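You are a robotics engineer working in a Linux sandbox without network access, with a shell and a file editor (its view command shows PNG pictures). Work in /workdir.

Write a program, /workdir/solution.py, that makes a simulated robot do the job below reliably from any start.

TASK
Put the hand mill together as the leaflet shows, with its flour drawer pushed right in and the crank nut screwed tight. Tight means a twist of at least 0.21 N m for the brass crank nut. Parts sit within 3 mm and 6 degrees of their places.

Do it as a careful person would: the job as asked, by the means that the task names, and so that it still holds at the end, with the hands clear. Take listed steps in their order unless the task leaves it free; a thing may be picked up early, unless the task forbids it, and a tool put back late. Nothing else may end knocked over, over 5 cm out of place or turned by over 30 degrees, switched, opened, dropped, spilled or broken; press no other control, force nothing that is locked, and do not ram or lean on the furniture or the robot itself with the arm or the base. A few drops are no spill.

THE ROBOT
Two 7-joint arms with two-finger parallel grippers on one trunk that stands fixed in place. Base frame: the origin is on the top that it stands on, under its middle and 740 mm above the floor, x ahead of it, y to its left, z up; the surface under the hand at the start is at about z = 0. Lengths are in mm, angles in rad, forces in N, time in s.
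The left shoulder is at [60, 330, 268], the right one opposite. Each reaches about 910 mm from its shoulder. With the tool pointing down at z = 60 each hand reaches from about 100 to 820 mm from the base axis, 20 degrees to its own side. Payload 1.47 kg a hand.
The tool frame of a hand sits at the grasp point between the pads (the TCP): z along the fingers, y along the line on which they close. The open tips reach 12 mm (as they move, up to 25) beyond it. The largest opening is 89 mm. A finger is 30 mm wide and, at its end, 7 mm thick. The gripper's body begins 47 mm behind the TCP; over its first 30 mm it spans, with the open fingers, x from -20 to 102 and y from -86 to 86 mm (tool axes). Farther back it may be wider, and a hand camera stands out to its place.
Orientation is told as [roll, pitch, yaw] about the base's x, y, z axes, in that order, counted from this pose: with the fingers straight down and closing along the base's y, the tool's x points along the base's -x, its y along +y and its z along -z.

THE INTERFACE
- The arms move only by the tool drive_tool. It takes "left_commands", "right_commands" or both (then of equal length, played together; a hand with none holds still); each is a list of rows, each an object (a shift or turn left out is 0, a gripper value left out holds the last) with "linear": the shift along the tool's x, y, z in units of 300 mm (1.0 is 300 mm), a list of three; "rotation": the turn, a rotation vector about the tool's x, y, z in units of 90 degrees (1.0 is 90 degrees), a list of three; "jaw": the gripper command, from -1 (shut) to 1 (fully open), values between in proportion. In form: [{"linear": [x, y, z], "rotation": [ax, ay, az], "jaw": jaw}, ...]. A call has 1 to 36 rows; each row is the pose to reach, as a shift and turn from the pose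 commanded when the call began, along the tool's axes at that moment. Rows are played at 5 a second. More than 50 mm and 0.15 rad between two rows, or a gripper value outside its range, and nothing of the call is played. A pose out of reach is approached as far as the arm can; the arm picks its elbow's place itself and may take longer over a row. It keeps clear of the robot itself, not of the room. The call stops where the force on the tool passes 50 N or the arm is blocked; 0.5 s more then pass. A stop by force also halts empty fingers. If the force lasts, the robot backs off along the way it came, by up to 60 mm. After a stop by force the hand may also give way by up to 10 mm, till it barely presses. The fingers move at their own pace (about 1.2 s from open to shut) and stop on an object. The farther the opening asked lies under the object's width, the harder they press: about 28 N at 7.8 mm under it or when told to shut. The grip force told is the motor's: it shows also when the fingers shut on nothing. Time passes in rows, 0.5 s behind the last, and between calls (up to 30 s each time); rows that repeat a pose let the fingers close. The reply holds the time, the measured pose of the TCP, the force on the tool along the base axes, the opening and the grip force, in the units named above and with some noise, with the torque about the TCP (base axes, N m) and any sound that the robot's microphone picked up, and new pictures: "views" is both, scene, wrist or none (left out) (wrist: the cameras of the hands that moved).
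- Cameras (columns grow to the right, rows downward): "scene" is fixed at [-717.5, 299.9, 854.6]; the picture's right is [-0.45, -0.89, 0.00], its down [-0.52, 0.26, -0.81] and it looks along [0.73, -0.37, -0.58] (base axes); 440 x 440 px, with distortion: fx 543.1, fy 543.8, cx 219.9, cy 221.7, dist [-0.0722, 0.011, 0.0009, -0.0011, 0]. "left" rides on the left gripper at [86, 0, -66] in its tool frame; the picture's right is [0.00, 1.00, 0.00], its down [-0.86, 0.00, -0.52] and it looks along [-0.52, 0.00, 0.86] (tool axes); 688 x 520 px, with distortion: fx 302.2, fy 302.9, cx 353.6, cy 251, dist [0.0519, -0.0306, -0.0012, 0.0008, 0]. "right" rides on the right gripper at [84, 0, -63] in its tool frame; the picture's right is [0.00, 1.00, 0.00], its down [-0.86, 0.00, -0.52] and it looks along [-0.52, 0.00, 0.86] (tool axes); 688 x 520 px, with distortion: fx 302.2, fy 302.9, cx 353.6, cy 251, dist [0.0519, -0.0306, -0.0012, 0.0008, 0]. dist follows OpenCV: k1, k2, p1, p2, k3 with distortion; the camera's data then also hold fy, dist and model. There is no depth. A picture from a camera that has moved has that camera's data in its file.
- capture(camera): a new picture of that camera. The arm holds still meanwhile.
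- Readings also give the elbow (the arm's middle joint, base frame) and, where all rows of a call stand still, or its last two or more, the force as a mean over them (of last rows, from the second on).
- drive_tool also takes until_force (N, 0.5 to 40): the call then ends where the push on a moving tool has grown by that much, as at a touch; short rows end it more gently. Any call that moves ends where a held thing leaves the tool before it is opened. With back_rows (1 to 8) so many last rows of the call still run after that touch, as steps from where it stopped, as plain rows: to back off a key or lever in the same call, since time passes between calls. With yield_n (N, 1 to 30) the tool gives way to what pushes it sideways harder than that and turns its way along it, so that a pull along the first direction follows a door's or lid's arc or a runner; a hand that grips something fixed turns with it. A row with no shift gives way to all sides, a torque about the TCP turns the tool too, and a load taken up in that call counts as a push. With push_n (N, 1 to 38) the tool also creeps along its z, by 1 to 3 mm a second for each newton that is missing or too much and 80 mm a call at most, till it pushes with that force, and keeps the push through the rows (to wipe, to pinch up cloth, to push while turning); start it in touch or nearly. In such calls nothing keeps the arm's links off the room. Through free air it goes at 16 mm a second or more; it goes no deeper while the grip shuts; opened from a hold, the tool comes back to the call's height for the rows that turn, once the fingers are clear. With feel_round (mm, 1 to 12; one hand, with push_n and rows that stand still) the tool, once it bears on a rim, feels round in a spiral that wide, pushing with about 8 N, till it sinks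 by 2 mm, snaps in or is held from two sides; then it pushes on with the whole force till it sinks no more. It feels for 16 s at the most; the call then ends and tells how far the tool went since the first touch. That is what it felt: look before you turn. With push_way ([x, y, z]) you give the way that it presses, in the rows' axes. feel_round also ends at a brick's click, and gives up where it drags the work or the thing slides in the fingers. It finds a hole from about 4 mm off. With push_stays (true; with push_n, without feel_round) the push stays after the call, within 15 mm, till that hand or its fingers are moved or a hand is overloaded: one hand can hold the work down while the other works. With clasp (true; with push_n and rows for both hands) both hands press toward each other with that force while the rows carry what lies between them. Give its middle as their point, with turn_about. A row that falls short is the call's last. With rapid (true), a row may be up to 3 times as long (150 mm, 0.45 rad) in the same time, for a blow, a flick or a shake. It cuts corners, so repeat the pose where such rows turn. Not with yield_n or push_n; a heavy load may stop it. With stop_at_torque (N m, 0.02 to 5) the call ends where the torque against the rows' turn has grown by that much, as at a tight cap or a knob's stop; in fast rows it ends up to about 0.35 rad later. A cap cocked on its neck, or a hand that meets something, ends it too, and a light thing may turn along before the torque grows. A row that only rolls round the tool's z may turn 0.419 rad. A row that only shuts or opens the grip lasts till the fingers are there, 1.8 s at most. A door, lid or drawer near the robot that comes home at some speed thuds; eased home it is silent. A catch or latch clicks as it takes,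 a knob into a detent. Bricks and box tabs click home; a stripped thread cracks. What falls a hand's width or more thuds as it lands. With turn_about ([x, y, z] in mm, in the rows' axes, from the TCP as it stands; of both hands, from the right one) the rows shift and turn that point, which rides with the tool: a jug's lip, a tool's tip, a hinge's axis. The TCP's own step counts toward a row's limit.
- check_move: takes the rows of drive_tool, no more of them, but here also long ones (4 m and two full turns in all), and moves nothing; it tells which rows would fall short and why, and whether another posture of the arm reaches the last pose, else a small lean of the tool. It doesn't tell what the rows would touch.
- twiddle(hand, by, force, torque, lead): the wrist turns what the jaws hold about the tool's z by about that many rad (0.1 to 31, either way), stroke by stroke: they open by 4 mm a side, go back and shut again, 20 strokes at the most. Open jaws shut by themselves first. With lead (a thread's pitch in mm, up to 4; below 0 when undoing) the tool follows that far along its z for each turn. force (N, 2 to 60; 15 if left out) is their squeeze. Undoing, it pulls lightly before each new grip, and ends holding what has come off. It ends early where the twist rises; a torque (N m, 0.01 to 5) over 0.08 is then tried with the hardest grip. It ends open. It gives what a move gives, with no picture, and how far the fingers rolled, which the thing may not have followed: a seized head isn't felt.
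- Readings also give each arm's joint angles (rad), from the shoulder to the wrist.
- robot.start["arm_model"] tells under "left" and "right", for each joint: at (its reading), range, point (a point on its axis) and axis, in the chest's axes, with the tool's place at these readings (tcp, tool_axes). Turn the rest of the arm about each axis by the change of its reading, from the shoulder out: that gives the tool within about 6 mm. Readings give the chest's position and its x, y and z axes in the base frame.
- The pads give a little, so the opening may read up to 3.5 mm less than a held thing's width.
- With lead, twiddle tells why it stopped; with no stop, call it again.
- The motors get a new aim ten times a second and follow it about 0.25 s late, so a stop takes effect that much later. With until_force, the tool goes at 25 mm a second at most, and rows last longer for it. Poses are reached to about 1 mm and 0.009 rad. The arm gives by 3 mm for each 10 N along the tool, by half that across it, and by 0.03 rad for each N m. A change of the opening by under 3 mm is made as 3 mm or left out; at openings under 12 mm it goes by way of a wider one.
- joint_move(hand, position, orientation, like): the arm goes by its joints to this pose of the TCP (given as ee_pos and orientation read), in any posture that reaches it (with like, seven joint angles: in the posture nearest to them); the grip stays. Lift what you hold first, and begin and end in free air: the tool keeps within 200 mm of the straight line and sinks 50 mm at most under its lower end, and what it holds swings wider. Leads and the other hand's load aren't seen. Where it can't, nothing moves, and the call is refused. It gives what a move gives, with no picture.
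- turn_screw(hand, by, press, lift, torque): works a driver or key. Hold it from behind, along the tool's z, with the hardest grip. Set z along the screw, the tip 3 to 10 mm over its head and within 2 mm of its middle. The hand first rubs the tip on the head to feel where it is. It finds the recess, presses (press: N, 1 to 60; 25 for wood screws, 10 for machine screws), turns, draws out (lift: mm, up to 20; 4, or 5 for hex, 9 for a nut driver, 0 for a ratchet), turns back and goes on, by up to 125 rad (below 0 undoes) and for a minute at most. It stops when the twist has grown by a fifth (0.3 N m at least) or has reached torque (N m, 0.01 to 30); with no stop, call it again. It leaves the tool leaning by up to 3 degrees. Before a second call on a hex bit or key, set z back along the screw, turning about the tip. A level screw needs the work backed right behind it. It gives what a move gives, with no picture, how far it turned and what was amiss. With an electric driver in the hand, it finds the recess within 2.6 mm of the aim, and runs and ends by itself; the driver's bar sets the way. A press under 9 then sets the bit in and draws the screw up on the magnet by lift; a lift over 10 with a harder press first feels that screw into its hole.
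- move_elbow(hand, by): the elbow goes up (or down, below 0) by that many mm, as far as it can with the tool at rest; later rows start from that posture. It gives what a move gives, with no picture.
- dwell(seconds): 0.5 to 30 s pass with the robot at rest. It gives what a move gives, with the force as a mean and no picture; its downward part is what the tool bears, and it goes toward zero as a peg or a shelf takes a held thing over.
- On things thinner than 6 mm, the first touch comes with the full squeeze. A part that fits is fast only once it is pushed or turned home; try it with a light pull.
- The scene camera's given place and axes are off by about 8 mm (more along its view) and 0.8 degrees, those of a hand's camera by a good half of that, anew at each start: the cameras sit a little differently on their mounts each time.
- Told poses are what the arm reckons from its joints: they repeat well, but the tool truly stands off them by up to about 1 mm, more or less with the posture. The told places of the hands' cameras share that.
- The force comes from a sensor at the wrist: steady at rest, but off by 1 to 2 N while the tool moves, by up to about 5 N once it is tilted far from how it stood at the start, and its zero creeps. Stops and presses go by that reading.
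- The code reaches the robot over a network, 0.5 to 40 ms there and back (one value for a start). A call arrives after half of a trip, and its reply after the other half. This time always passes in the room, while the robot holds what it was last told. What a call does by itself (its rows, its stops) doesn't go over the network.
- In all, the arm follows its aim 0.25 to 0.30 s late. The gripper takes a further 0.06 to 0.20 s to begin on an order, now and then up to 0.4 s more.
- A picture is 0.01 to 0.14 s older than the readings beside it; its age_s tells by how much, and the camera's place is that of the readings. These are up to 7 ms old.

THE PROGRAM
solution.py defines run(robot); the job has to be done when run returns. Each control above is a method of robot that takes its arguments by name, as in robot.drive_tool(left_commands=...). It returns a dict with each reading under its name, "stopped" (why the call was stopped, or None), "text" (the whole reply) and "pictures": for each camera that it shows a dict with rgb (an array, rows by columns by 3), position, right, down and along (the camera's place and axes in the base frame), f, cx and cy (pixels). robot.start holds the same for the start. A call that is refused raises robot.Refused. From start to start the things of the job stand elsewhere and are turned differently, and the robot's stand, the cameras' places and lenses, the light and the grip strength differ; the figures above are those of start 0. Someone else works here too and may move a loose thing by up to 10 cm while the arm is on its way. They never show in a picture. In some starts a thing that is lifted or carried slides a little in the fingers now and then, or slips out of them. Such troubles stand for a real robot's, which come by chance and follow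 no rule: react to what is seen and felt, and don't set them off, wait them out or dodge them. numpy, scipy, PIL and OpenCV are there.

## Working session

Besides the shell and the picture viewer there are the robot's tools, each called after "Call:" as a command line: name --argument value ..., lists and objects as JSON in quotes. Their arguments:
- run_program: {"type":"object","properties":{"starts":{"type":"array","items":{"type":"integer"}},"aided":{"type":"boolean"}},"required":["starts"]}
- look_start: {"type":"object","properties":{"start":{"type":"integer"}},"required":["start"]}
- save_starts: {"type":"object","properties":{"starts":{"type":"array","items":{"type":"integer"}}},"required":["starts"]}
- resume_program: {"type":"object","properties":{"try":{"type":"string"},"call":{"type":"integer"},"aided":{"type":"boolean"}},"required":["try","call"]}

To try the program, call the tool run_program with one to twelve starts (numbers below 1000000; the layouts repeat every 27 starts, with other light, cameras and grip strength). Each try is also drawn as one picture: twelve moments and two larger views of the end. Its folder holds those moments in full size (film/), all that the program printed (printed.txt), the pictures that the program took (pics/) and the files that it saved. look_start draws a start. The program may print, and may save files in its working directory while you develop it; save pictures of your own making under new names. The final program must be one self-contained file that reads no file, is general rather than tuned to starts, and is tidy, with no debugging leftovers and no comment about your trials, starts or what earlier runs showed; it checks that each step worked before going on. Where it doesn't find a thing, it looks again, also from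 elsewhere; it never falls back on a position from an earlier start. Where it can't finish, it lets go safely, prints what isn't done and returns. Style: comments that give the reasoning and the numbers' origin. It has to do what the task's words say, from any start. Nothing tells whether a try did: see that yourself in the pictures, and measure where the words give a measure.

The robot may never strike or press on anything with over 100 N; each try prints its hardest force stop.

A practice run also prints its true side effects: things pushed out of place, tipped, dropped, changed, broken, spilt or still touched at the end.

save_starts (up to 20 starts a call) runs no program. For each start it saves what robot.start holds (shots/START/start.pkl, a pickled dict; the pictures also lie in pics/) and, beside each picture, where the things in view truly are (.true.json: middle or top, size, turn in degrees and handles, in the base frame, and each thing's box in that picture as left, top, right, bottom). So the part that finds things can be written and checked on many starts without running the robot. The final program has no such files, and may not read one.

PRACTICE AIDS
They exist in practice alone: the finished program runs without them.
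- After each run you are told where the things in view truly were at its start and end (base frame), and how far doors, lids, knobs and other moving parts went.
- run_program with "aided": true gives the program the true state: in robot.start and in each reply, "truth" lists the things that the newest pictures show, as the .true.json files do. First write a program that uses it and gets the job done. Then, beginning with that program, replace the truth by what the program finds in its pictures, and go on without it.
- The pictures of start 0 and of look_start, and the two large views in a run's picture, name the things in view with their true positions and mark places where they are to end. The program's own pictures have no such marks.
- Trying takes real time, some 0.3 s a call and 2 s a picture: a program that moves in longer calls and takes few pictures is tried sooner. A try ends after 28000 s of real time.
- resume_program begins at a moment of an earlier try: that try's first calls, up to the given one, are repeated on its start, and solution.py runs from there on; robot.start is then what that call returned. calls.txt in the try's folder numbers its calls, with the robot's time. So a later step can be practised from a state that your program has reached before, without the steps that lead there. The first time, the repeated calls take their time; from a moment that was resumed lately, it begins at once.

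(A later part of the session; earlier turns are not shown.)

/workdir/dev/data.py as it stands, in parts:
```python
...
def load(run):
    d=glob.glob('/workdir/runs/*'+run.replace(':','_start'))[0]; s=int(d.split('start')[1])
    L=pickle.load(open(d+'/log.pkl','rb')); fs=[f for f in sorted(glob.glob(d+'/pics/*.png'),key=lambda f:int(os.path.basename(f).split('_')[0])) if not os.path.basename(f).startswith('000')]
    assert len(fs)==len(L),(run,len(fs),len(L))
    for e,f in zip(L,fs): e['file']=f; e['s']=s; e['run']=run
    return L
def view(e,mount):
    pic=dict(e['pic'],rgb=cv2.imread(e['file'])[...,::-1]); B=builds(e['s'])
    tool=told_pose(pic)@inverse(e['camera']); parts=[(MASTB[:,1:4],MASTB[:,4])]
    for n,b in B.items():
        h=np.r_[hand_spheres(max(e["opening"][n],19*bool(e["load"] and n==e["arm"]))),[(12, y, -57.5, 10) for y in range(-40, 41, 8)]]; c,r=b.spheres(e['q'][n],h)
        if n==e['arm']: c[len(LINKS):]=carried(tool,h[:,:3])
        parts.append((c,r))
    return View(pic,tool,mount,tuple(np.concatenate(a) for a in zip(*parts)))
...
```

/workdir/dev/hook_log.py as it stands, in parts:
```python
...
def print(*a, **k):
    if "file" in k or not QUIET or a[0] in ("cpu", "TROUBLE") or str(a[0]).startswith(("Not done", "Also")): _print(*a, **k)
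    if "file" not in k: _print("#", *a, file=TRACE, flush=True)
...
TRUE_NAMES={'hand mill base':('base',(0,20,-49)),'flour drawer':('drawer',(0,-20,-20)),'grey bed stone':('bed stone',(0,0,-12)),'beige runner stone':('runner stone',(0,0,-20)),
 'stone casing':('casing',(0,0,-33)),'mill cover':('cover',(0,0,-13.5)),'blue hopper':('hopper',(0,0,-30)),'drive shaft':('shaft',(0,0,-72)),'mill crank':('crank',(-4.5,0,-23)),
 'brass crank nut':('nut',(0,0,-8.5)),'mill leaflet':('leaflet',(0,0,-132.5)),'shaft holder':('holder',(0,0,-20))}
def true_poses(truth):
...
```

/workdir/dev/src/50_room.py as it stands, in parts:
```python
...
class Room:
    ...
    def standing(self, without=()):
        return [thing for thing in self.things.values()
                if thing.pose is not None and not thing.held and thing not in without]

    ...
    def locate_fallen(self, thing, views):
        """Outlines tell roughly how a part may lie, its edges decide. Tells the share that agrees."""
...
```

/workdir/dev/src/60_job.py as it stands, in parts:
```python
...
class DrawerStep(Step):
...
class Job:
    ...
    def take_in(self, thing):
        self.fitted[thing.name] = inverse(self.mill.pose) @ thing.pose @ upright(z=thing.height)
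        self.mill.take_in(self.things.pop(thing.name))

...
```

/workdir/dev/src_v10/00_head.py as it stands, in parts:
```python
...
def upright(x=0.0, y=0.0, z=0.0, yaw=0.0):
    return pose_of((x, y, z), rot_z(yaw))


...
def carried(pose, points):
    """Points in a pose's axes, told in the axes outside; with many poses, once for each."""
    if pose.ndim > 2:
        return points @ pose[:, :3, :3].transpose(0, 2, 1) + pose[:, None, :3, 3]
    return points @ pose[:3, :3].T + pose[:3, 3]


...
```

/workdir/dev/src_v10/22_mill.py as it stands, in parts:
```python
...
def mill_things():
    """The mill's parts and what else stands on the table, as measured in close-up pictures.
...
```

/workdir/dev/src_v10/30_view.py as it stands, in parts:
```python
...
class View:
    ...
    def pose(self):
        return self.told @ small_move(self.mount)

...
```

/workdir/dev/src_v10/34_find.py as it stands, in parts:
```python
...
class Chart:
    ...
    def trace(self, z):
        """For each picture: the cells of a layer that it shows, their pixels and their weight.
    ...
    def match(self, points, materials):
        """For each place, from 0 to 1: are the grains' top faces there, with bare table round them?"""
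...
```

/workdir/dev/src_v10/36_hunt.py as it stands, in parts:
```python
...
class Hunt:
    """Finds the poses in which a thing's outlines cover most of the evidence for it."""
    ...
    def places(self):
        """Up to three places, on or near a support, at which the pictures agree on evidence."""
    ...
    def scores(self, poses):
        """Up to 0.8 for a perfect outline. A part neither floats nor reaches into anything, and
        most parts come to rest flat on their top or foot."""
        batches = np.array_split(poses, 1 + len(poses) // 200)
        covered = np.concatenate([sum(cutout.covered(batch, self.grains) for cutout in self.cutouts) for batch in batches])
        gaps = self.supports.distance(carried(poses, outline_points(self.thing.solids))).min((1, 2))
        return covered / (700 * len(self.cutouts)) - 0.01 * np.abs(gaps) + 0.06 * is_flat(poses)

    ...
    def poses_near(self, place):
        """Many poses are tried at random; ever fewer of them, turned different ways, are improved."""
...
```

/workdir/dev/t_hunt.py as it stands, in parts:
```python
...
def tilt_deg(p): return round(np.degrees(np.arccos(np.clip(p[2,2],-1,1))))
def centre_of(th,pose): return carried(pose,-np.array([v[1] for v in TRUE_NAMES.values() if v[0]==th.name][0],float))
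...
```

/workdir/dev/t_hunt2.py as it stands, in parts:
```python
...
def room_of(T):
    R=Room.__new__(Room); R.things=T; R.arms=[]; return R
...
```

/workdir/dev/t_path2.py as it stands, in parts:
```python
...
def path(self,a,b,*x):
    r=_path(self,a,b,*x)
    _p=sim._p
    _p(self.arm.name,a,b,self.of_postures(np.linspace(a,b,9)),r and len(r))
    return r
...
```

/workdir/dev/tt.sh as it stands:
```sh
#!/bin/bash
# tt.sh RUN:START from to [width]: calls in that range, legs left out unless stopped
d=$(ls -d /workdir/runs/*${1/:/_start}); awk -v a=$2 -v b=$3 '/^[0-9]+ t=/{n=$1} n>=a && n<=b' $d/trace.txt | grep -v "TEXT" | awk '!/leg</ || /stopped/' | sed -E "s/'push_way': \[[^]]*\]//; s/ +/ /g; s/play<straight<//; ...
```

View /workdir/dev/v.png

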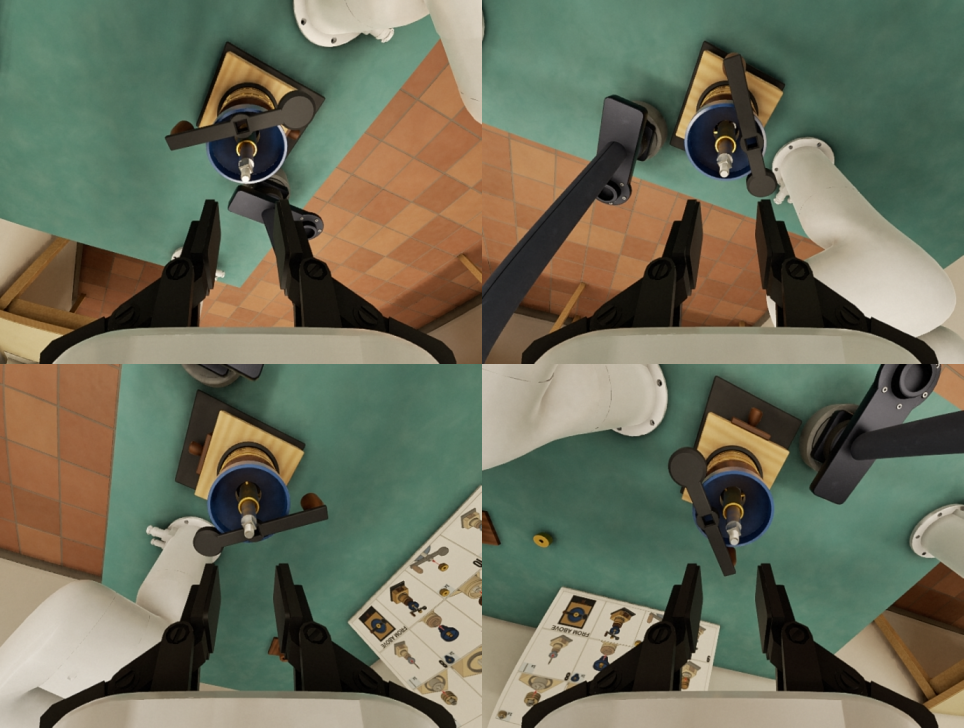

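```bash
cd /workdir/dev; cat t_hunt2.py | head -60; cat common.py; cat src/22_mill.py; cat src/20_parts.py
```

```text
from t_hunt import *
def room_of(T):
    R=Room.__new__(Room); R.things=T; R.arms=[]; return R
if __name__=='__main__':
  ims=[]; rng=np.random.default_rng(0); only=sys.argv[1].split(',') if len(sys.argv)>1 else None
  for r,n,es,t,T in list(cases(RUNS,'close'))+list(cases(['024:3','024:6'],'dropped')):
    if only and n not in only: continue
    th=T[n]; vs=[view(e,e['mount']) for e in es]; known=[x for x in T.values() if x.pose is not None]; R=room_of(T)
    t0=time.time(); O=Outlines(th,vs,known,np.array(t['centre'])+rng.normal(0,4,3)); B=O.best(); th.fallen=True; out=[]
    for s,th.pose in B:
        if s<B[0][0]-0.2: continue
        dev=[3,3,3]+[4/th.radius]*3; about=pose_of(th.middle)
        if n=='shaft': dev[5]=0.2
        fit(R.sightings(vs,th),{th:play_of(dev,about)},(6,4))
        sh=R.measure(vs,th,[moves(yaw=0.8)]*(th.symmetry==4),dev,about,least=0)
        S=R.sightings(vs,th); N=sum(len(s.edges) for s in S)
        out.append((round(float(O.scores(th.pose[None])[0]),2),round(float(sh),2),int(N*(2*sh-1)),tilt_deg(th.pose),th.pose))
    out.sort(key=lambda o:-(o[0]*500+o[2])); b=out[0]; th.pose=b[-1]; S=R.sightings(vs,th); [s.find(2) for s in S]
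    print(r,n,t['tilt'],round(time.time()-t0,1),'s',[o[:4] for o in out[:4]],(centre_of(th,b[-1])-t['centre']).round(1), round(np.degrees(wrap(np.arctan2(b[-1][1,2],b[-1][0,2])-np.radians(t['yaw'])))) if n=='shaft' else '')
    if t['tilt']>3 or only: ims.append(np.hstack([cv2.resize(draw([s],scale=150*(1+bool(only)),pad=8),(150*(1+bool(only)),)*2) for s in (S+S)[:3+bool(only)]]))
  k=1 if only else 3
  ims+=[ims[0]*0]*(-len(ims)%k)
  cv2.imwrite('v.png',np.vstack([np.hstack(ims[i:i+k]) for i in range(0,len(ims),k)]))
import sys,glob,pickle,json,time,os; sys.path.insert(0,'/workdir/dev')
exec(''.join(open(f).read() for f in sorted(glob.glob('/workdir/dev/'+os.environ.get('SRC','src')+'/*.py'))))
from mont import mont
np.set_printoptions(suppress=True,linewidth=200,precision=2)
class FakeRobot:
    def __init__(s,start): s.start=start
def truth_of(s):
    T={}
    for c in ('scene','left','right'):
        for t in json.load(open(f'/workdir/shots/{s%27}/pics/000_{c}.true.json'))['things']: T[t['name']]=t
    return T
def tool_of(d,n): return pose_of(d[n+'_ee_pos'],Rotation.from_euler('xyz',d[n+'_orientation']).as_matrix())@DOWN
def view_of(d,mounts,n=None,bare=False):
    n=n or list(d['pictures'])[0]
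    tool=tool_of(d,n); h=hand_spheres(d[n+'_grip_width'])
    if bare: h=h[:0]
    return View(d['pictures'][n],tool,mounts[n],(carried(tool,h[:,:3]),h[:,3]))
def draw(sightings,scale=3,pad=25,gain=1.0):
    v=sightings[0].view
    px=np.concatenate([s.expected(s.pose)[0] for s in sightings if len(s.edges)] or [np.array([[344,260.]])])
    x0,y0=np.maximum(px.min(0)-pad,0).astype(int); x1,y1=(px.max(0)+pad).astype(int)
    im=np.clip(v.smooth[y0:y1,x0:x1,::-1]*gain,0,255).astype(np.uint8)
    if scale>20: scale=scale/max(im.shape[:2])
    im=cv2.resize(im,None,fx=scale,fy=scale,interpolation=cv2.INTER_CUBIC)
    for s in sightings:
        if not len(s.edges): continue
        p,_=s.expected(s.pose)
        ok=(np.abs(s.misses()[0])<1)&(s.weight>0.1) if hasattr(s,'found') else np.zeros(len(p),bool)
        for q,o in zip(p,ok):
            cv2.circle(im,tuple((((q-[x0,y0]+0.5)*scale-0.5)*16).round().astype(int)),20,(0,255,0) if o else (255,0,255),-1,cv2.LINE_AA,4)
    return im
def finger_fit(views):
    import copy
    v=copy.copy(views[0]); v.smooth=np.max([w.smooth for w in views],0); v.rgb=v.smooth; v.sight=np.full_like(v.sight,1e4)
    f=open_fingers(); s=Sighting(v,f)
    q=fit([s],{f:RIGID},reaches=(40,25,12,6,3),calibrate=True)
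    return s,q
def rectify(v,pose,z,half,res=0.2,cx=0,cy=0,grid=10,gain=1):
    xs=np.arange(-half,half,res)
    P=grid_points(xs+cx,xs+cy,z).transpose(1,0,2)[::-1]
    im=np.clip(v.sample(v.smooth,v.project(carried(pose,P)))[...,::-1]*gain,0,255).astype(np.uint8).copy()
    for g in np.arange(-200,201,grid):
        i=int(round((g-cx+half)/res)); j=len(xs)-1-int(round((g-cy+half)/res))
        for gy in np.arange(-200,201,grid):
            jj=len(xs)-1-int(round((gy-cy+half)/res))
            cv2.circle(im,(i,jj),1,(0,0,255) if g and gy else (255,255,0),-1)
    return im
_init=Thing.__init__
def _init2(self,name,solids,edges,*a,**k):
    _init(self,name,solids,edges,*a,**k); self.groups=[len(e) for e in edges]
    self.edges=np.c_[self.edges,np.repeat(np.arange(len(edges)),self.groups)]
if os.environ.get("GROUPS_"): Thing.__init__=_init2
exec(open('/workdir/dev/truthmap.py').read())
def dims(sightings,quiet=False):
    """per edge group: shift along out and along z that best explains the misses; applied"""
    th=sightings[0].thing; rows=[]
    for s in sightings:
        if not len(s.edges): continue
        m,J,_=s.misses(); rows.append(np.c_[s.edges[:,11],m,(J[:,:3]*s.edges[:,3:6]).sum(1),J[:,2],s.weight])
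    rows=np.concatenate(rows); out=[]
    for g in range(len(th.groups)):
        r=rows[rows[:,0]==g]
        if len(r)<4: out.append((g,0,0,0,0,0,0)); continue
        x=np.zeros(2)
        for sc in (2,1,.7,.5):
            w=r[:,4]/(1+((r[:,1]+r[:,2:4]@x)/sc)**2)**2
            H=r[:,2:4].T*w@r[:,2:4]+np.eye(2)*0.3
            x=-np.linalg.solve(H,r[:,2:4].T*w@r[:,1])
        res=r[:,1]+r[:,2:4]@x
        k=th.edges[:,11]==g; th.edges[k,:3]+=th.edges[k,3:6]*x[0]+[0,0,x[1]]
        out.append((g,len(r),np.mean((np.abs(res)<1)&(r[:,4]>.1)),np.median(np.abs(res)),*np.sqrt(np.diag(np.linalg.inv(H)))*.5,0))
    return out
def report(th,orig,out):
    for g,n,ok,med,s1,s2,_ in out:
        k=np.flatnonzero(th.edges[:,11]==g)[0]; e=th.edges[k]; d=e[:3]-orig[k,:3]
        print(f'   {th.name} g{g} at {e[:3].round(2)} out {e[3:6].round(0)} d_out {d[:2]@e[3:5]:+.2f}±{s1:.2f} dz {d[2]:+.2f}±{s2:.2f} n={n} ok={ok:.2f} med={med:.2f}')


# The leaflet is an A3 sheet that leans at 60.6 degrees; this is the middle of its lower edge.
SHEET = pose_of((0, -96.5, 0), axis_turn(np.radians(60.6), 1, 2))


IN_HOLDER = upright(z=8)  # the shaft's pose in its holder


def mill_things():
    """The mill's parts and what else stands on the table, as measured in close-up pictures.

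    Each has its origin at its foot, on the mill's axis; the drawer's lies at the foot of its
    front's inner face. The base's and the drawer's fronts look along -y, the crank's knob along x.
    """
    return {thing.name: thing for thing in [
        Thing("base",
              [(IRON, block(-75, 75, -115, 75, 0, 14)), (OAK, block(-65, 65, -70, 65, 14, 62)),
               (IRON, drum(49, 62, 70)), (HOLE, drum(42.4, 62, 71)),
               (STEEL, block(-10, 10, -10, 10, 62, 84)), (STEEL, drum(5, 84, 98))],
              [rectangle(-74.6, 74.6, -114.6, 74.6, 13.2, FAR, 1),
               rectangle(-64.8, 64.8, -69.8, 64.8, 61, ANY, -1),
               circle(48.8, 69.4, FAR, 1), circle(48.9, 62.2, NEAR, 1), circle(-42.4, 67.4, FAR, 1)],
              margin=1.5),
        Thing("drawer",
              [(OAK, block(-28, 28, 0, 70, 0, 30)), (HOLE, block(-24, 24, 4, 66, 4, 31)),
               (WALNUT, block(-31, 31, -8, 0, 0, 39)), (WALNUT, block(-9.5, 9.5, -30, -8, 10, 29))],
              [rectangle(-27.9, 27.9, 0, 69.9, 30.2, FAR, -1, sides=(1, 2, 3)),
               rectangle(-27.5, 27.5, 0, 69.5, 0, NEAR, sides=(1, 2, 3)),
               rectangle(-24.2, 24.2, 3.9, 66, 30.5, FAR, -1, hole=True),
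               rectangle(-30.7, 30.7, -7.8, -0.1, 38.6, FAR),
               line((-31, -7.5, 0), (31, -7.5, 0), (0, -1, 0), NEAR)]
              + [line((31 * side, -7, 0), (31 * side, -7, 39), (side, 0, 0), FAR) for side in (1, -1)]),
        Thing("bed stone", [(STONE, drum(29, 0, 24)), (HOLE, block(-10, 10, -10, 10, -1, 25))],
              [circle(28.9, 23.3), circle(28.9, 0, NEAR), square(-19.9, 23.8, ANY, -1)], symmetry=4),
        Thing("runner stone", [(SAND, drum(29, 0, 24)), (STEEL, drum(12.3, 24, 40)), (HOLE, drum(7, -1, 41))],
              [circle(29, 22.9, ANY, -1), circle(28.9, 0, NEAR), circle(12.1, 39.5, ANY, -1),
               square(-14, 39.5, FAR, -1)]
              + [circle(-3.4, 23.3, ANY, -1, x, y) for x, y in ((16, 0), (0, 16), (-16, 0), (0, -16))], symmetry=4),
        Thing("casing", [(OAK, drum(42, 0, 66)), (HOLE, drum(33, -1, 67))],
              [circle(42, 65.5, ANY, -1), circle(-32.9, 63.9, FAR, -1), circle(41.7, 0, NEAR)], symmetry=0),
        Thing("cover",
              [(WALNUT, drum(31, 0, 7)), (WALNUT, drum(42, 7, 15)), (WALNUT, drum(27, 15, 27)),
               (HOLE, drum(19.6, -1, 28))],
              [circle(41.9, 14.3, FAR), circle(41.8, 6.9, NEAR), circle(26.7, 26.1, NEAR, -1),
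               circle(-19.6, 25.3, ANY, -1)], symmetry=0),
        Thing("hopper",
              [(BLUE, drum(18, 0, 14)), (BLUE, drum(24, 14, 24)), (BLUE, drum(30, 24, 31)), (BLUE, drum(37, 31, 38)),
               (BLUE, drum(43.5, 38, 60)), (HOLE, drum(40, 42, 61)),
               (BRASS, drum(11.2, 42, 60)), (HOLE, drum(7.3, -1, 61))],
              [circle(43.6, 59.7, FAR), circle(43.7, 42.5, NEAR), circle(-40.5, 59.6, ANY, -1),
               circle(11.4, 59.5, ANY, -1), circle(-9.2, 59.9, FAR, -1), circle(-7.3, 57.7, NEAR, -1)], symmetry=0),
        Thing("holder", [(WALNUT, block(-40, 40, -40, 40, 0, 8)), (WALNUT, drum(15, 8, 40)), (HOLE, drum(8, 8, 41))],
              [square(79.7, 7.1, FAR), square(80, 0.4, NEAR)], symmetry=4),
        Shaft("shaft", [(STEEL, block(-5, 5, -5, 5, 0, 18)), (STEEL, drum(7.2, 18, 119)),
                        (STEEL, block(-5, 5, -5, 5, 119, 129.5)), (STEEL, drum(3.2, 129.5, 144))],
              [circle(3, 143.4)], symmetry=4),
        Thing("crank",
              [(IRON, block(-55, 76, -8, 8, 0, 5)), (IRON, drum(12.5, 0, 12)), (IRON, drum(17.5, 0, 15, x=-55)),
               (WALNUT, drum(11, 5, 42, x=70)), (WALNUT, drum(8, 42, 46, x=70))],
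              [circle(12.5, 11.1, FAR), circle(12.2, 0.2, NEAR, 1), square(-10.6, 11.8),
               circle(17.8, 13.1, FAR, 1, x=-55), circle(16, 0.2, NEAR, 1, x=-55),
               circle(11, 39.4, x=70),
               rectangle(13, 58, -8, 8, 4.8, FAR, 1, sides=(0, 2)),
               rectangle(13, 58, -8, 8, 0.5, NEAR, 1, sides=(0, 2)),
               rectangle(-36, -13, -8, 8, 4.8, FAR, 1, sides=(0, 2))]),
        Thing("nut", [(BRASS, drum(8.5, 0, 5)), (BRASS, drum(14.7, 5, 17)), (HOLE, drum(4, -1, 18))],
              [circle(14.8, 16.8, ANY, -1), circle(14.6, 4.7, NEAR), circle(-4, 16.4, ANY, -1)], symmetry=0),
        Thing("leaflet",
              [(PAPER, *placed(SHEET, [block(-210, 210, 0, 305, -7, 3)])),
               (PAPER, block(-210, 210, -96, 97, 0, 2)), (PAPER, block(-135, 135, 35, 90, 0, 220))],
              [rectangle(-210, 210, -96, 97, 2, ANY, -1, sides=(0, 1, 3)),
               line((-210, -96, 2), (-210, 53, 265), (-1, 0, 0), ANY, -1),
               line((210, -96, 2), (210, 53, 265), (1, 0, 0), ANY, -1)], margin=4),
    ]}


# For parts that have fallen: the edges that show from below, and the round walls whose outlines
# show from the side, as (radius, height) of either end and the place of their axis.
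UNDERSIDES = {
    "drawer": ([rectangle(-28, 28, 0, 70, 0, sides=(1, 2, 3)), rectangle(-30.6, 30.6, -7.6, 0, 0, sides=(0, 1, 3)),
                rectangle(-27.7, 27.7, 0, 69.7, 30.5, NEAR, sides=(1, 2, 3)), rectangle(-30.7, 30.7, -7.8, 0, 39, NEAR)], []),
    "bed stone": ([circle(29, 0), square(-23.5, 0), square(-20, 2), circle(29, 24, NEAR)], [(29, 0, 29, 24)]),
    "runner stone": ([circle(29, 0), circle(-5.4, 0.9), circle(29, 24, NEAR), circle(12.3, 40, NEAR)],
                     [(29, 0, 29, 24), (12.3, 24, 12.3, 40)]),
    "casing": ([circle(41.8, 0.4), circle(-33, 2, FAR), circle(41.5, 66, NEAR)], [(42, 0, 42, 66)]),
    "cover": ([circle(31.3, 0), circle(-19.6, 0), circle(41.7, 7, FAR), circle(41.7, 15, NEAR), circle(27, 27, NEAR)], []),
    "hopper": ([circle(18, 0), circle(-15.5, 0), circle(24.6, 14), circle(43.6, 42.5, FAR), circle(43.6, 60, NEAR)],
               [(18, 0, 18, 14), (22.3, 20, 43.6, 41.5), (43.6, 42.5, 43.6, 60)]),
    "shaft": ([square(10, 0.3, FAR), circle(2.8, 143.5, NEAR)], [(7, 18, 7, 119), (3.6, 131, 3.6, 142.5)],
              circle(6.8, 18), circle(6.8, 119), square(9.8, 129.4),
              *[line((x, y, z0), (x, y, z1), (x / 7, y / 7, 0)) for x, y in product((-5, 5), repeat=2) for z0, z1 in ((0, 18), (119, 129.5))]),
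    "crank": ([circle(12.5, 0, FAR), circle(12.8, 11.5, NEAR), square(-10.4, 0), circle(17.2, 0, FAR, x=-55),
               circle(17.2, 15, NEAR, x=-55), rectangle(13, 76, -8, 8, 0, FAR, sides=(0, 1, 2)),
               rectangle(13, 58, -8, 8, 5, NEAR, sides=(0, 2)), rectangle(-36, -13, -8, 8, 0, FAR, sides=(0, 2)),
               circle(9, 45, NEAR, x=70)], [(10.5, 12, 11, 39, 70)]),
    "nut": ([circle(8.8, 0), circle(-4.5, 0.5), circle(14.7, 5), circle(14.7, 17, NEAR)], [(14.7, 5, 14.7, 17)])}


# ---------------------------------------------------------------------------------------------
# Describing things
# ---------------------------------------------------------------------------------------------
# An edge is a row of marks: place (3), the way out of the material (3), the way along (3),
# side and step. side: some edges show well only where the wall at them faces away from the camera
# (FAR) or toward it (NEAR). step: 1 where the picture gets brighter going out, -1 darker, 0 either.
ANY, FAR, NEAR = 0, -1, 1
TABLE, OAK, SAND, WALNUT, STONE, IRON, BRASS, BLUE, PAPER, STEEL, HOLE = range(11)


def circle(radius, z, side=ANY, step=0, x=0.0, y=0.0):
    """A negative radius is a hole's."""
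    angles = np.linspace(0, 2 * np.pi, 4 * int(3 + abs(radius) / 3), endpoint=False)
    out = rot_z(angles)[..., 0]
    return np.c_[out * abs(radius) + (x, y, z), out * np.sign(radius), rot_z(angles)[..., 1],
                 np.tile([side, step], (len(out), 1))]


def line(start, end, out, side=ANY, step=0):
    length = np.linalg.norm(np.subtract(end, start))
    count = 4 + int(length / 6)
    # The ends are left out: corners are rounded.
    places = np.linspace(start, end, 2 * count + 3)[2:-2:2]
    return np.c_[places, np.tile([*out, *np.subtract(end, start) / length, side, step], (count, 1))]


def rectangle(x0, x1, y0, y1, z, side=ANY, step=0, hole=False, sides=range(4)):
    """sides: 0 lies at y0, 1 at x1, 2 at y1, 3 at x0."""
    corners = np.array([(x0, y0, z), (x1, y0, z), (x1, y1, z), (x0, y1, z), (x0, y0, z)], float)
    outs = np.array([(0, -1, 0), (1, 0, 0), (0, 1, 0), (-1, 0, 0)]) * (-1 if hole else 1)
    return np.concatenate([line(corners[k], corners[k + 1], outs[k], side, step) for k in sides])


def square(width, z, side=ANY, step=0):
    """A negative width is a hole's."""
    half = abs(width) / 2
    return rectangle(-half, half, -half, half, z, side, step, hole=width < 0)


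def outline_of_wall(eye, r0, z0, r1, z1, x=0.0):
    """The two lines at which a cylinder's or cone's wall turns away from an eye."""
    grazing = (r0 + (r1 - r0) * (eye[2] - z0) / (z1 - z0)) / np.hypot(eye[0] - x, eye[1])
    if abs(grazing) > 0.7:
        return []
    outs = rot_z(np.arctan2(eye[1], eye[0] - x) + np.arccos(grazing) * np.array([1, -1]))[..., 0]
    return [line(r0 * out + (x, 0, z0), r1 * out + (x, 0, z1), out) for out in outs]


class Thing:
    """Something on the table: its shape, and where it is known to be."""

    def __init__(self, name, pieces, edges, symmetry=1, margin=2.0):
        """pieces: (material, solid); a HOLE is cut out of the pieces before it. edges: those that
        show from above. symmetry: how many turns about z look alike; 0 for a round thing."""
        self.name, self.pieces = name, pieces
        self.edges = np.concatenate(edges)
        self.symmetry, self.margin = symmetry, margin
        self.height = max(pose[2, 3] + size[2] for pose, size in self.solids)
        self.middle = np.mean([bound(outline_points(self.solids), axis=0) for bound in (np.min, np.max)], axis=0)
        self.radius = np.linalg.norm(outline_points(self.solids) - self.middle, axis=1).max()
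        self.pose = None  # in the base frame, while it stands
        self.in_hand = None  # in the tool's axes, while it is held
        self.fallen = False  # it may then lie any way up

    @property
    def solids(self):
        return [solid for material, solid in self.pieces if material != HOLE]

    @property
    def held(self):
        return self.in_hand is not None

    @property
    def on_table(self):
        """Whether it stands there upright."""
        return self.pose[2, 3] < 4 and self.pose[2, 2] > np.cos(0.08)

    def settle(self):
        """On the table, its height and tilt are known better than pictures tell them."""
        self.pose, self.fallen = upright(*self.pose[:2, 3], 0, yaw_of(self.pose)), False

    def edges_from(self, eye):
        """The marks to look for from a place, which is given in the thing's axes."""
        if not self.fallen:
            return self.edges
        under, walls, *sides = UNDERSIDES[self.name]
        under = np.concatenate(under)
        return np.concatenate([self.edges[self.edges[:, 2] < eye[2]], under[under[:, 2] > eye[2]], *sides]
                              + [edge for wall in walls for edge in outline_of_wall(eye, *wall)])

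    def move(self, by):
        """by: a pose in the thing's own axes."""
        if self.held:
            self.in_hand = self.in_hand @ by
        else:
            self.pose = self.pose @ by

    def take_in(self, part):
        """Makes a part, where it stands, a piece of this thing."""
        own = inverse(self.pose) @ part.pose
        edges = part.edges.copy()
        edges[:, :9] = (edges[:, :9].reshape(-1, 3) @ own[:3, :3].T).reshape(-1, 9)
        edges[:, :3] += own[:3, 3]
        self.edges = np.r_[self.edges, edges]
        self.pieces = self.pieces + [(material, *placed(own, [solid])) for material, solid in part.pieces]

    def grains(self, spacing):
        """Points that fill the thing, and the material at each."""
        corners = outline_points(self.solids)
        axes = [np.linspace(low + 0.6, high - 0.6, 2 + int((high - low - 1.2) / spacing))
                for low, high in zip(corners.min(0), corners.max(0))]
        points = np.stack(np.meshgrid(*axes), -1).reshape(-1, 3)
        materials = np.full(len(points), HOLE)
        for material, solid in self.pieces:
            materials[Solids([solid]).distance(points)[:, 0] <= 0] = material
        return points[materials != HOLE], materials[materials != HOLE]


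class Shaft(Thing):
    def edges_from(self, eye):
        """In the hand, its bright top may stand against a bright wall; the dark stud under it always shows."""
        if self.held and not self.fallen:
            return np.concatenate([circle(3, 143.4, NEAR, -1), circle(3, 143.4, FAR)] + outline_of_wall(eye, 3.9, 131, 3.9, 141))
        return super().edges_from(eye)


def open_fingers():
    """The outline that the open fingers show to their hand's camera, in tool axes."""
    edges = []
    for side in (1, -1):
        pad, back = 44.75 * side, 51.6 * side
        edges += [line((-13, pad, 11.65), (13, pad, 11.65), (0, -side, 0), step=1),
                  line((-15.2, pad, 10), (-15.2, pad, -26), (0, -side, 0), step=1),
                  line((14.5, 47 * side, 11.5), (14.5, back, 11.5), (0, 0, 1), step=1),
                  line((15.35, back, 10), (15.35, back, -3), (0, side, 0), step=1)]
    fingers = Thing("fingers", [(IRON, drum(1, 0, 1))], edges)
    fingers.in_hand = np.eye(4)
    return fingers
```

```bash
cd /workdir/dev; export OMP_NUM_THREADS=1 OPENBLAS_NUM_THREADS=1; cat t_hunt.py | head -40; cat > t_on_mill.py <<'EOF'
from t_hunt2 import *
L=load('040:122')
es=[e for e in L if 563<=e['call']<=571]
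print([(e['call'],e['where']) for e in es])
e=es[0]
T=mill_things()
print({n:p is not None and p[:3,3].round() for n,p in e['poses'].items()})
base=T['base']; base.pose=e['poses']['base']
TP=true_poses([t for t in e['all_truth'].values() if t['tilt']<3])
for n,z in (('drawer',None),('bed stone',62),('runner stone',86),('casing',62),('cover',121),('hopper',134),('shaft',110)):
    th=T.pop(n); th.pose=base.pose@(DrawerStep.HOME if z is None else upright(z=z)); base.take_in(th)
for n in ('nut','leaflet','holder'): T[n].pose=e['poses'][n]
vs=[view(e,e['mount']) for e in es]; R=room_of(T); th=T['crank']; th.fallen=True
t=es[-1]['all_truth']['mill crank']; C=np.array(t['centre']); print(t['centre'],t['tilt'],t['yaw'])
H=Hunt(th,vs,R.standing([th])); print('places',H.places())
ims=[np.uint8((ev+3.3)/6.6*255) for ev in H.evidence]
cv2.imwrite('v.png',cv2.resize(np.vstack([np.hstack(ims[:2]),np.hstack(ims[2:4])]),None,fx=.7,fy=.7))
t0=time.time(); sh=R.locate_fallen(th,vs)
print(' ->',round(sh,2),th.pose is not None and (tilt_deg(th.pose),(centre_of(th,th.pose)-C).round(1)),round(time.time()-t0,1),'s')
EOF
python3 t_on_mill.py; ./tt.sh 040:122 563 665 | grep -v "^# m" | head -30
```

```text
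from t_und import *
def cases(runs,key):
    for r in runs:
        L=load(r)
        for n in dict.fromkeys(e[key] for e in L if key in e):
            es=[e for e in L if e.get(key)==n]
            t=[t for k,t in es[-1]['all_truth'].items() if TRUE_NAMES.get(k,('',))[0]==n]
            if not t or t[0]['centre'][2]<0: continue
            T=mill_things(); TP=true_poses([x for x in es[-1]['all_truth'].values() if x['tilt']<3 and x['centre'][2]>0])
            for k,p in TP.items():
                if k!=n: T[k].pose=p
            yield r,n,es,t[0],T
def tilt_deg(p): return round(np.degrees(np.arccos(np.clip(p[2,2],-1,1))))
def centre_of(th,pose): return carried(pose,-np.array([v[1] for v in TRUE_NAMES.values() if v[0]==th.name][0],float))
RUNS=['028:1','028:4','028:8','028:11']
if __name__=='__main__':
    ims=[]; rng=np.random.default_rng(0)
    for r,n,es,t,T in cases(RUNS,'close'):
        th=T[n]; vs=[view(e,e['mount']) for e in es]; known=[x for x in T.values() if x.pose is not None]
        t0=time.time(); O=Outlines(th,vs,known,np.array(t['centre'])+rng.normal(0,4,3)); B=O.best()
        print(r,n,t['tilt'],round(time.time()-t0,1),'s',[(round(float(s),2),tilt_deg(p)) for s,p in B],(centre_of(th,B[0][1])-t['centre']).round(1))
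        ims.append(np.hstack([cv2.resize(np.clip(128+c.evidence*36,0,255).astype(np.uint8),(90,90)) for c in O.cutouts]))
    ims+=[ims[0]*0]*(-len(ims)%3)
    cv2.imwrite('v.png',np.vstack([np.hstack(ims[i:i+3]) for i in range(0,len(ims),3)]))
[(564, 'look_round'), (566, 'look_round'), (568, 'look_round'), (570, 'look_round')]
{'base': array([ 108., -137.,    0.]), 'holder': array([ 419., -594.,    0.]), 'crank': array([ 108., -140.,  273.]), 'nut': array([ 392., -452.,    0.]), 'leaflet': array([ 625., -209.,   -0.])}
[128.0, -155.0, 177.0] 180 40.0
places [array([  84.47, -200.99,  188.  ]), array([ 168.47, -122.99,  200.  ]), array([ 582.47, -254.99,  104.  ])]
# found crank [ 108. -140. 273.] err [-17. 18. 119.] tilt 0/180
# TROUBLE -> crank [ 108. -140. 273.] err [-17. 18. 119.] tilt 0/180 call 659
# TROUBLE crank cannot find the crank
660 l play<grip<recover<_recover2 1 aim [378.5 521. 334.6] off [ 0.4 0.1 -0. ] [1. 4. 3.] F [1.1 0.2 0.5] M [-0.04 0.16 0.02] w 23.7 
661 l play<rise<recover<_recover2 3  aim [378.5 521. 364.6] off [-0.2 -0.5 -0.2] [1. 4. 3.] F [1. 0.2 0.4] M [-0.04 0.14 0.02] w 23.7 Traceback (most recent call last):
  File "/workdir/dev/t_on_mill.py", line 18, in <module>
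    t0=time.time(); sh=R.locate_fallen(th,vs)
                       ~~~~~~~~~~~~~~~^^^^^^^
  File "<string>", line 1618, in locate_fallen
  File "<string>", line 1534, in sightings
  File "<string>", line 1534, in <genexpr>
  File "<string>", line 1533, in <genexpr>
  File "<string>", line 1528, in sighting
  File "<string>", line 706, in __init__
  File "<string>", line 399, in edges_from
ValueError: all the input array dimensions except for the concatenation axis must match exactly, but along dimension 1, the array at index 0 has size 11 and the array at index 1 has size 12
```

```bash
cd /workdir/dev; export OMP_NUM_THREADS=1 OPENBLAS_NUM_THREADS=1; cat > hlib.py <<'EOF'
from data import *
def room_of(T):
    R=Room.__new__(Room); R.things=T; R.arms=[]; return R
def tilt_deg(p): return round(np.degrees(np.arccos(np.clip(p[2,2],-1,1))))
def centre_of(th,pose): return carried(pose,-np.array([v[1] for v in TRUE_NAMES.values() if v[0]==th.name][0],float))
SEATS=(('drawer',None),('bed stone',62),('runner stone',86),('casing',62),('cover',121),('hopper',134),('shaft',110))
def things_at(e):
    T=mill_things(); base=T['base']; base.pose=e['poses']['base']
    for n,z in SEATS:
        if n not in e['poses']:
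            th=T.pop(n); th.pose=base.pose@(DrawerStep.HOME if z is None else upright(z=z)); base.take_in(th)
    for n in T: T[n].pose=e['poses'][n]
    return T
def true_of(e,n): return [t for k,t in e['all_truth'].items() if TRUE_NAMES.get(k,('',))[0]==n][0]
EOF
cat > t_on_mill.py <<'EOF'
from hlib import *
L=load('040:122')
es=[e for e in L if 563<=e['call']<=571]
T=things_at(es[0])
vs=[view(e,e['mount']) for e in es]; R=room_of(T); th=T['crank']; th.fallen=True
t=true_of(es[-1],'crank'); C=np.array(t['centre']); print(t['centre'],t['tilt'],t['yaw'])
H=Hunt(th,vs,R.standing([th])); print('places',H.places())
ims=[np.uint8((ev+3.3)/6.6*255) for ev in H.evidence]
cv2.imwrite('v.png',cv2.resize(np.vstack([np.hstack(ims[:2]),np.hstack(ims[2:4])]),None,fx=.7,fy=.7))
for pl in H.places()+[C+[0,0,10]]:
    P=H.poses_near(pl); print(pl,[(round(float(s),2),tilt_deg(p),(centre_of(th,p)-C).round()) for s,p in zip(H.scores(P),P)][:4])
t0=time.time(); sh=R.locate_fallen(th,vs)
print(' ->',round(sh,2),th.pose is not None and (tilt_deg(th.pose),(centre_of(th,th.pose)-C).round(1)),round(time.time()-t0,1),'s')
EOF
python3 t_on_mill.py; awk '/^[0-9]+ t=/{n=$1} n>=563 && n<=660' ../runs/040_start122/trace.txt | grep -v "leg<" | cut -c1-150 | head -30
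```

```text
[128.0, -155.0, 177.0] 180 40.0
places [array([  84.47, -200.99,  188.  ]), array([ 168.47, -122.99,  200.  ]), array([ 582.47, -254.99,  104.  ])]
[  84.47 -200.99  188.  ] [(0.09, 0, array([-56., -97.,  18.])), (0.08, 0, array([-54., -97.,  27.])), (0.07, 71, array([-44., -80., -21.])), (0.08, 81, array([-44., -78., -26.]))]
[ 168.47 -122.99  200.  ] [(0.07, 0, array([-3., -4., 40.]))]
[ 582.47 -254.99  104.  ] []
[ 128. -155.  187.] [(0.21, 180, array([-0., -2.,  5.])), (0.14, 178, array([-0., -1.,  6.])), (0.11, 180, array([-4., -5.,  5.])), (0.06, 0, array([-1., -2., 38.]))]
 -> 0.28 (3, array([-52.3, -99.5,  27.8])) 2.6 s
#   m check base 0.8 [-0.3  0.3 -0.6] [ 0.   -0.01 -0.  ]
#   found crank [ 108. -140.  273.] err [-17.  18. 119.] tilt 0/180
# TROUBLE ->  crank [ 108. -140.  273.] err [-17.  18. 119.] tilt 0/180 call 659
# TROUBLE crank cannot find the crank
660 t=1076.0 l play<grip<recover<_recover2 1  aim [378.5 521.  334.6] off [ 0.4  0.1 -0. ] [1. 4. 3.] F [1.1 0.2 0.5] M [-0.04  0.16  0.02] w 23.7  
```

View /workdir/dev/v.png

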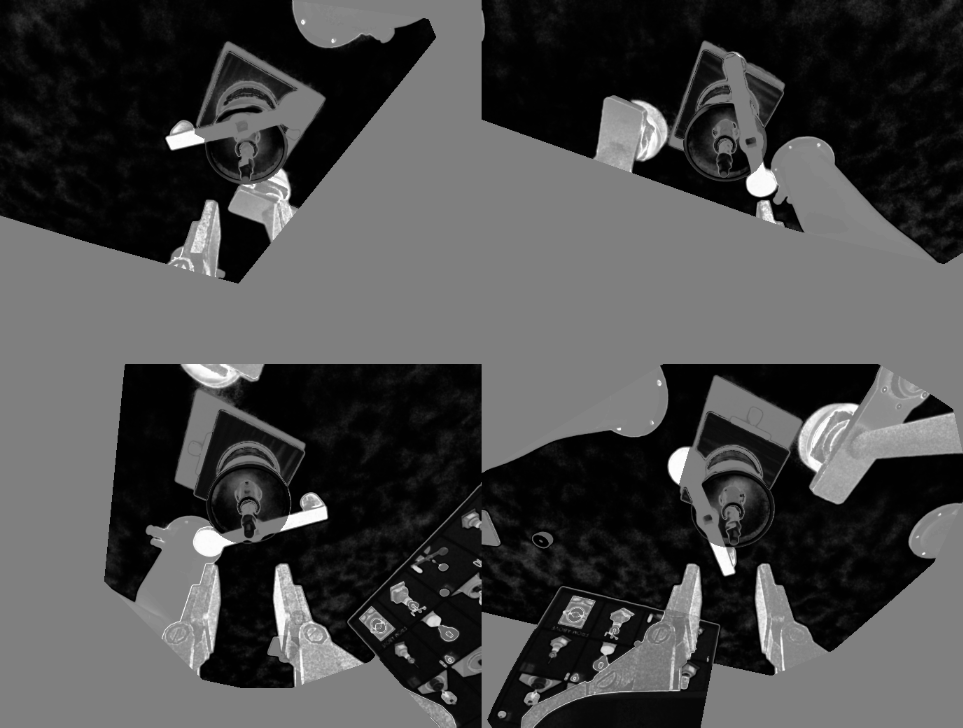

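```bash
cd /workdir/dev; export OMP_NUM_THREADS=1 OPENBLAS_NUM_THREADS=1; cp -r src src_v11; cat > t_hunt4.py <<'EOF'
from hlib import *
def cases(runs,key):
    for r in runs:
        L=load(r)
        for n in dict.fromkeys(e[key] for e in L if key in e):
            es=[e for e in L if e.get(key)==n]
            t=[t for k,t in es[-1]['all_truth'].items() if TRUE_NAMES.get(k,('',))[0]==n]
            if not t or t[0]['centre'][2]<0: continue
            T=mill_things(); TP=true_poses([x for x in es[-1]['all_truth'].values() if x['tilt']<3 and x['centre'][2]>0])
            for k,p in TP.items():
                if k!=n: T[k].pose=p
            yield r+' '+key,n,es,t[0],T
def real():
    """every look_round after a slip in the logged runs"""
    import re
    for d in sorted(glob.glob('/workdir/runs/03[3-9]_*')+glob.glob('/workdir/runs/04*')):
        if not os.path.exists(d+'/trace.txt') or not os.path.exists(d+'/log.pkl'): continue
        n=0; ev=[]
        for l in open(d+'/trace.txt'):
            m=re.match(r'(\d+) t=',l)
            if m: n=int(m[1])
            m=re.match(r'# TROUBLE .* the (.*) slipped',l)
            if m: ev.append((n,re.sub('.* the ','',m[1])))
        if not ev: continue
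        run=os.path.basename(d).replace('_start',':')
        try: L=load(run)
        except AssertionError: continue
        for c,name in ev:
            k=[i for i,e in enumerate(L) if e['call']>c]
            if not k: continue
            k=k[0]; es=[]
            while k<len(L) and L[k]['where']=='look_round' and len(es)<4 and (not es or np.linalg.norm(L[k]['tool'][:3,3]-es[0]['tool'][:3,3])<5): es.append(L[k]); k+=1
            if not es or not es[0]['truth']: continue
            later=L[min(k+3,len(L)-1)]
            seen=[t for e in es for t in e['truth'] if TRUE_NAMES.get(t['name'],('',))[0]==name]
            if not seen: continue
            T=things_at(es[0])
            if name in T: yield f'{run}@{c}',name,es,seen[-1],T
RUNS=['028:1','028:4','028:8','028:11']
if __name__=='__main__':
    which=sys.argv[1]; good=tot=0
    for r,n,es,t,T in (real() if which=='real' else list(cases(RUNS,'close'))+list(cases(RUNS+['024:3','024:6'],'dropped'))):
        th=T[n]; vs=[view(e,e['mount']) for e in es]; R=room_of(T); th.fallen=True; C=np.array(t['centre'])
        t0=time.time(); sh=R.locate_fallen(th,vs); err=np.linalg.norm(centre_of(th,th.pose)-C) if th.pose is not None else 999
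        tot+=1; ok=err<8; good+=ok
        if not ok or sh<0.5 or len(sys.argv)>2: print(r,n,len(es),C,t['tilt'],'->',round(sh,2),th.pose is not None and tilt_deg(th.pose),round(err,1),round(time.time()-t0,1),'s',flush=True)
    print(good,'/',tot)
EOF
(SRC=src_v11 timeout 560 python3 t_hunt4.py real > /tmp/a.txt 2>&1 &  SRC=src_v11 timeout 560 python3 t_hunt4.py old > /tmp/b.txt 2>&1; wait); cat /tmp/a.txt /tmp/b.txt
```

```text
033:15@298 casing 4 [ 309. -262.  100.] 173 -> 0 False 999 2.4 s
033:15@398 shaft 1 [ 693. -387.   80.] 0 -> 0.37 48 65.4 1.1 s
039:121@558 shaft 1 [ 330. -150.  195.] 1 -> 0.15 178 89.2 0.8 s
040:122@242 drawer 1 [413. 379.  20.] 0 -> 0 False 999 0.6 s
040:122@463 shaft 1 [ 470. -493.    7.] 90 -> 0.64 97 8.2 1.1 s
040:122@560 crank 4 [ 128. -155.  177.] 180 -> 0.28 3 115.8 4.0 s
25 / 31
028:8 close shaft 4 [ 455. -281.    7.] 90 -> 0.6 90 13.3 4.5 s
024:3 dropped shaft 4 [ 640. -170.    7.] 90 -> 0.59 90 10.2 2.5 s
59 / 61
```

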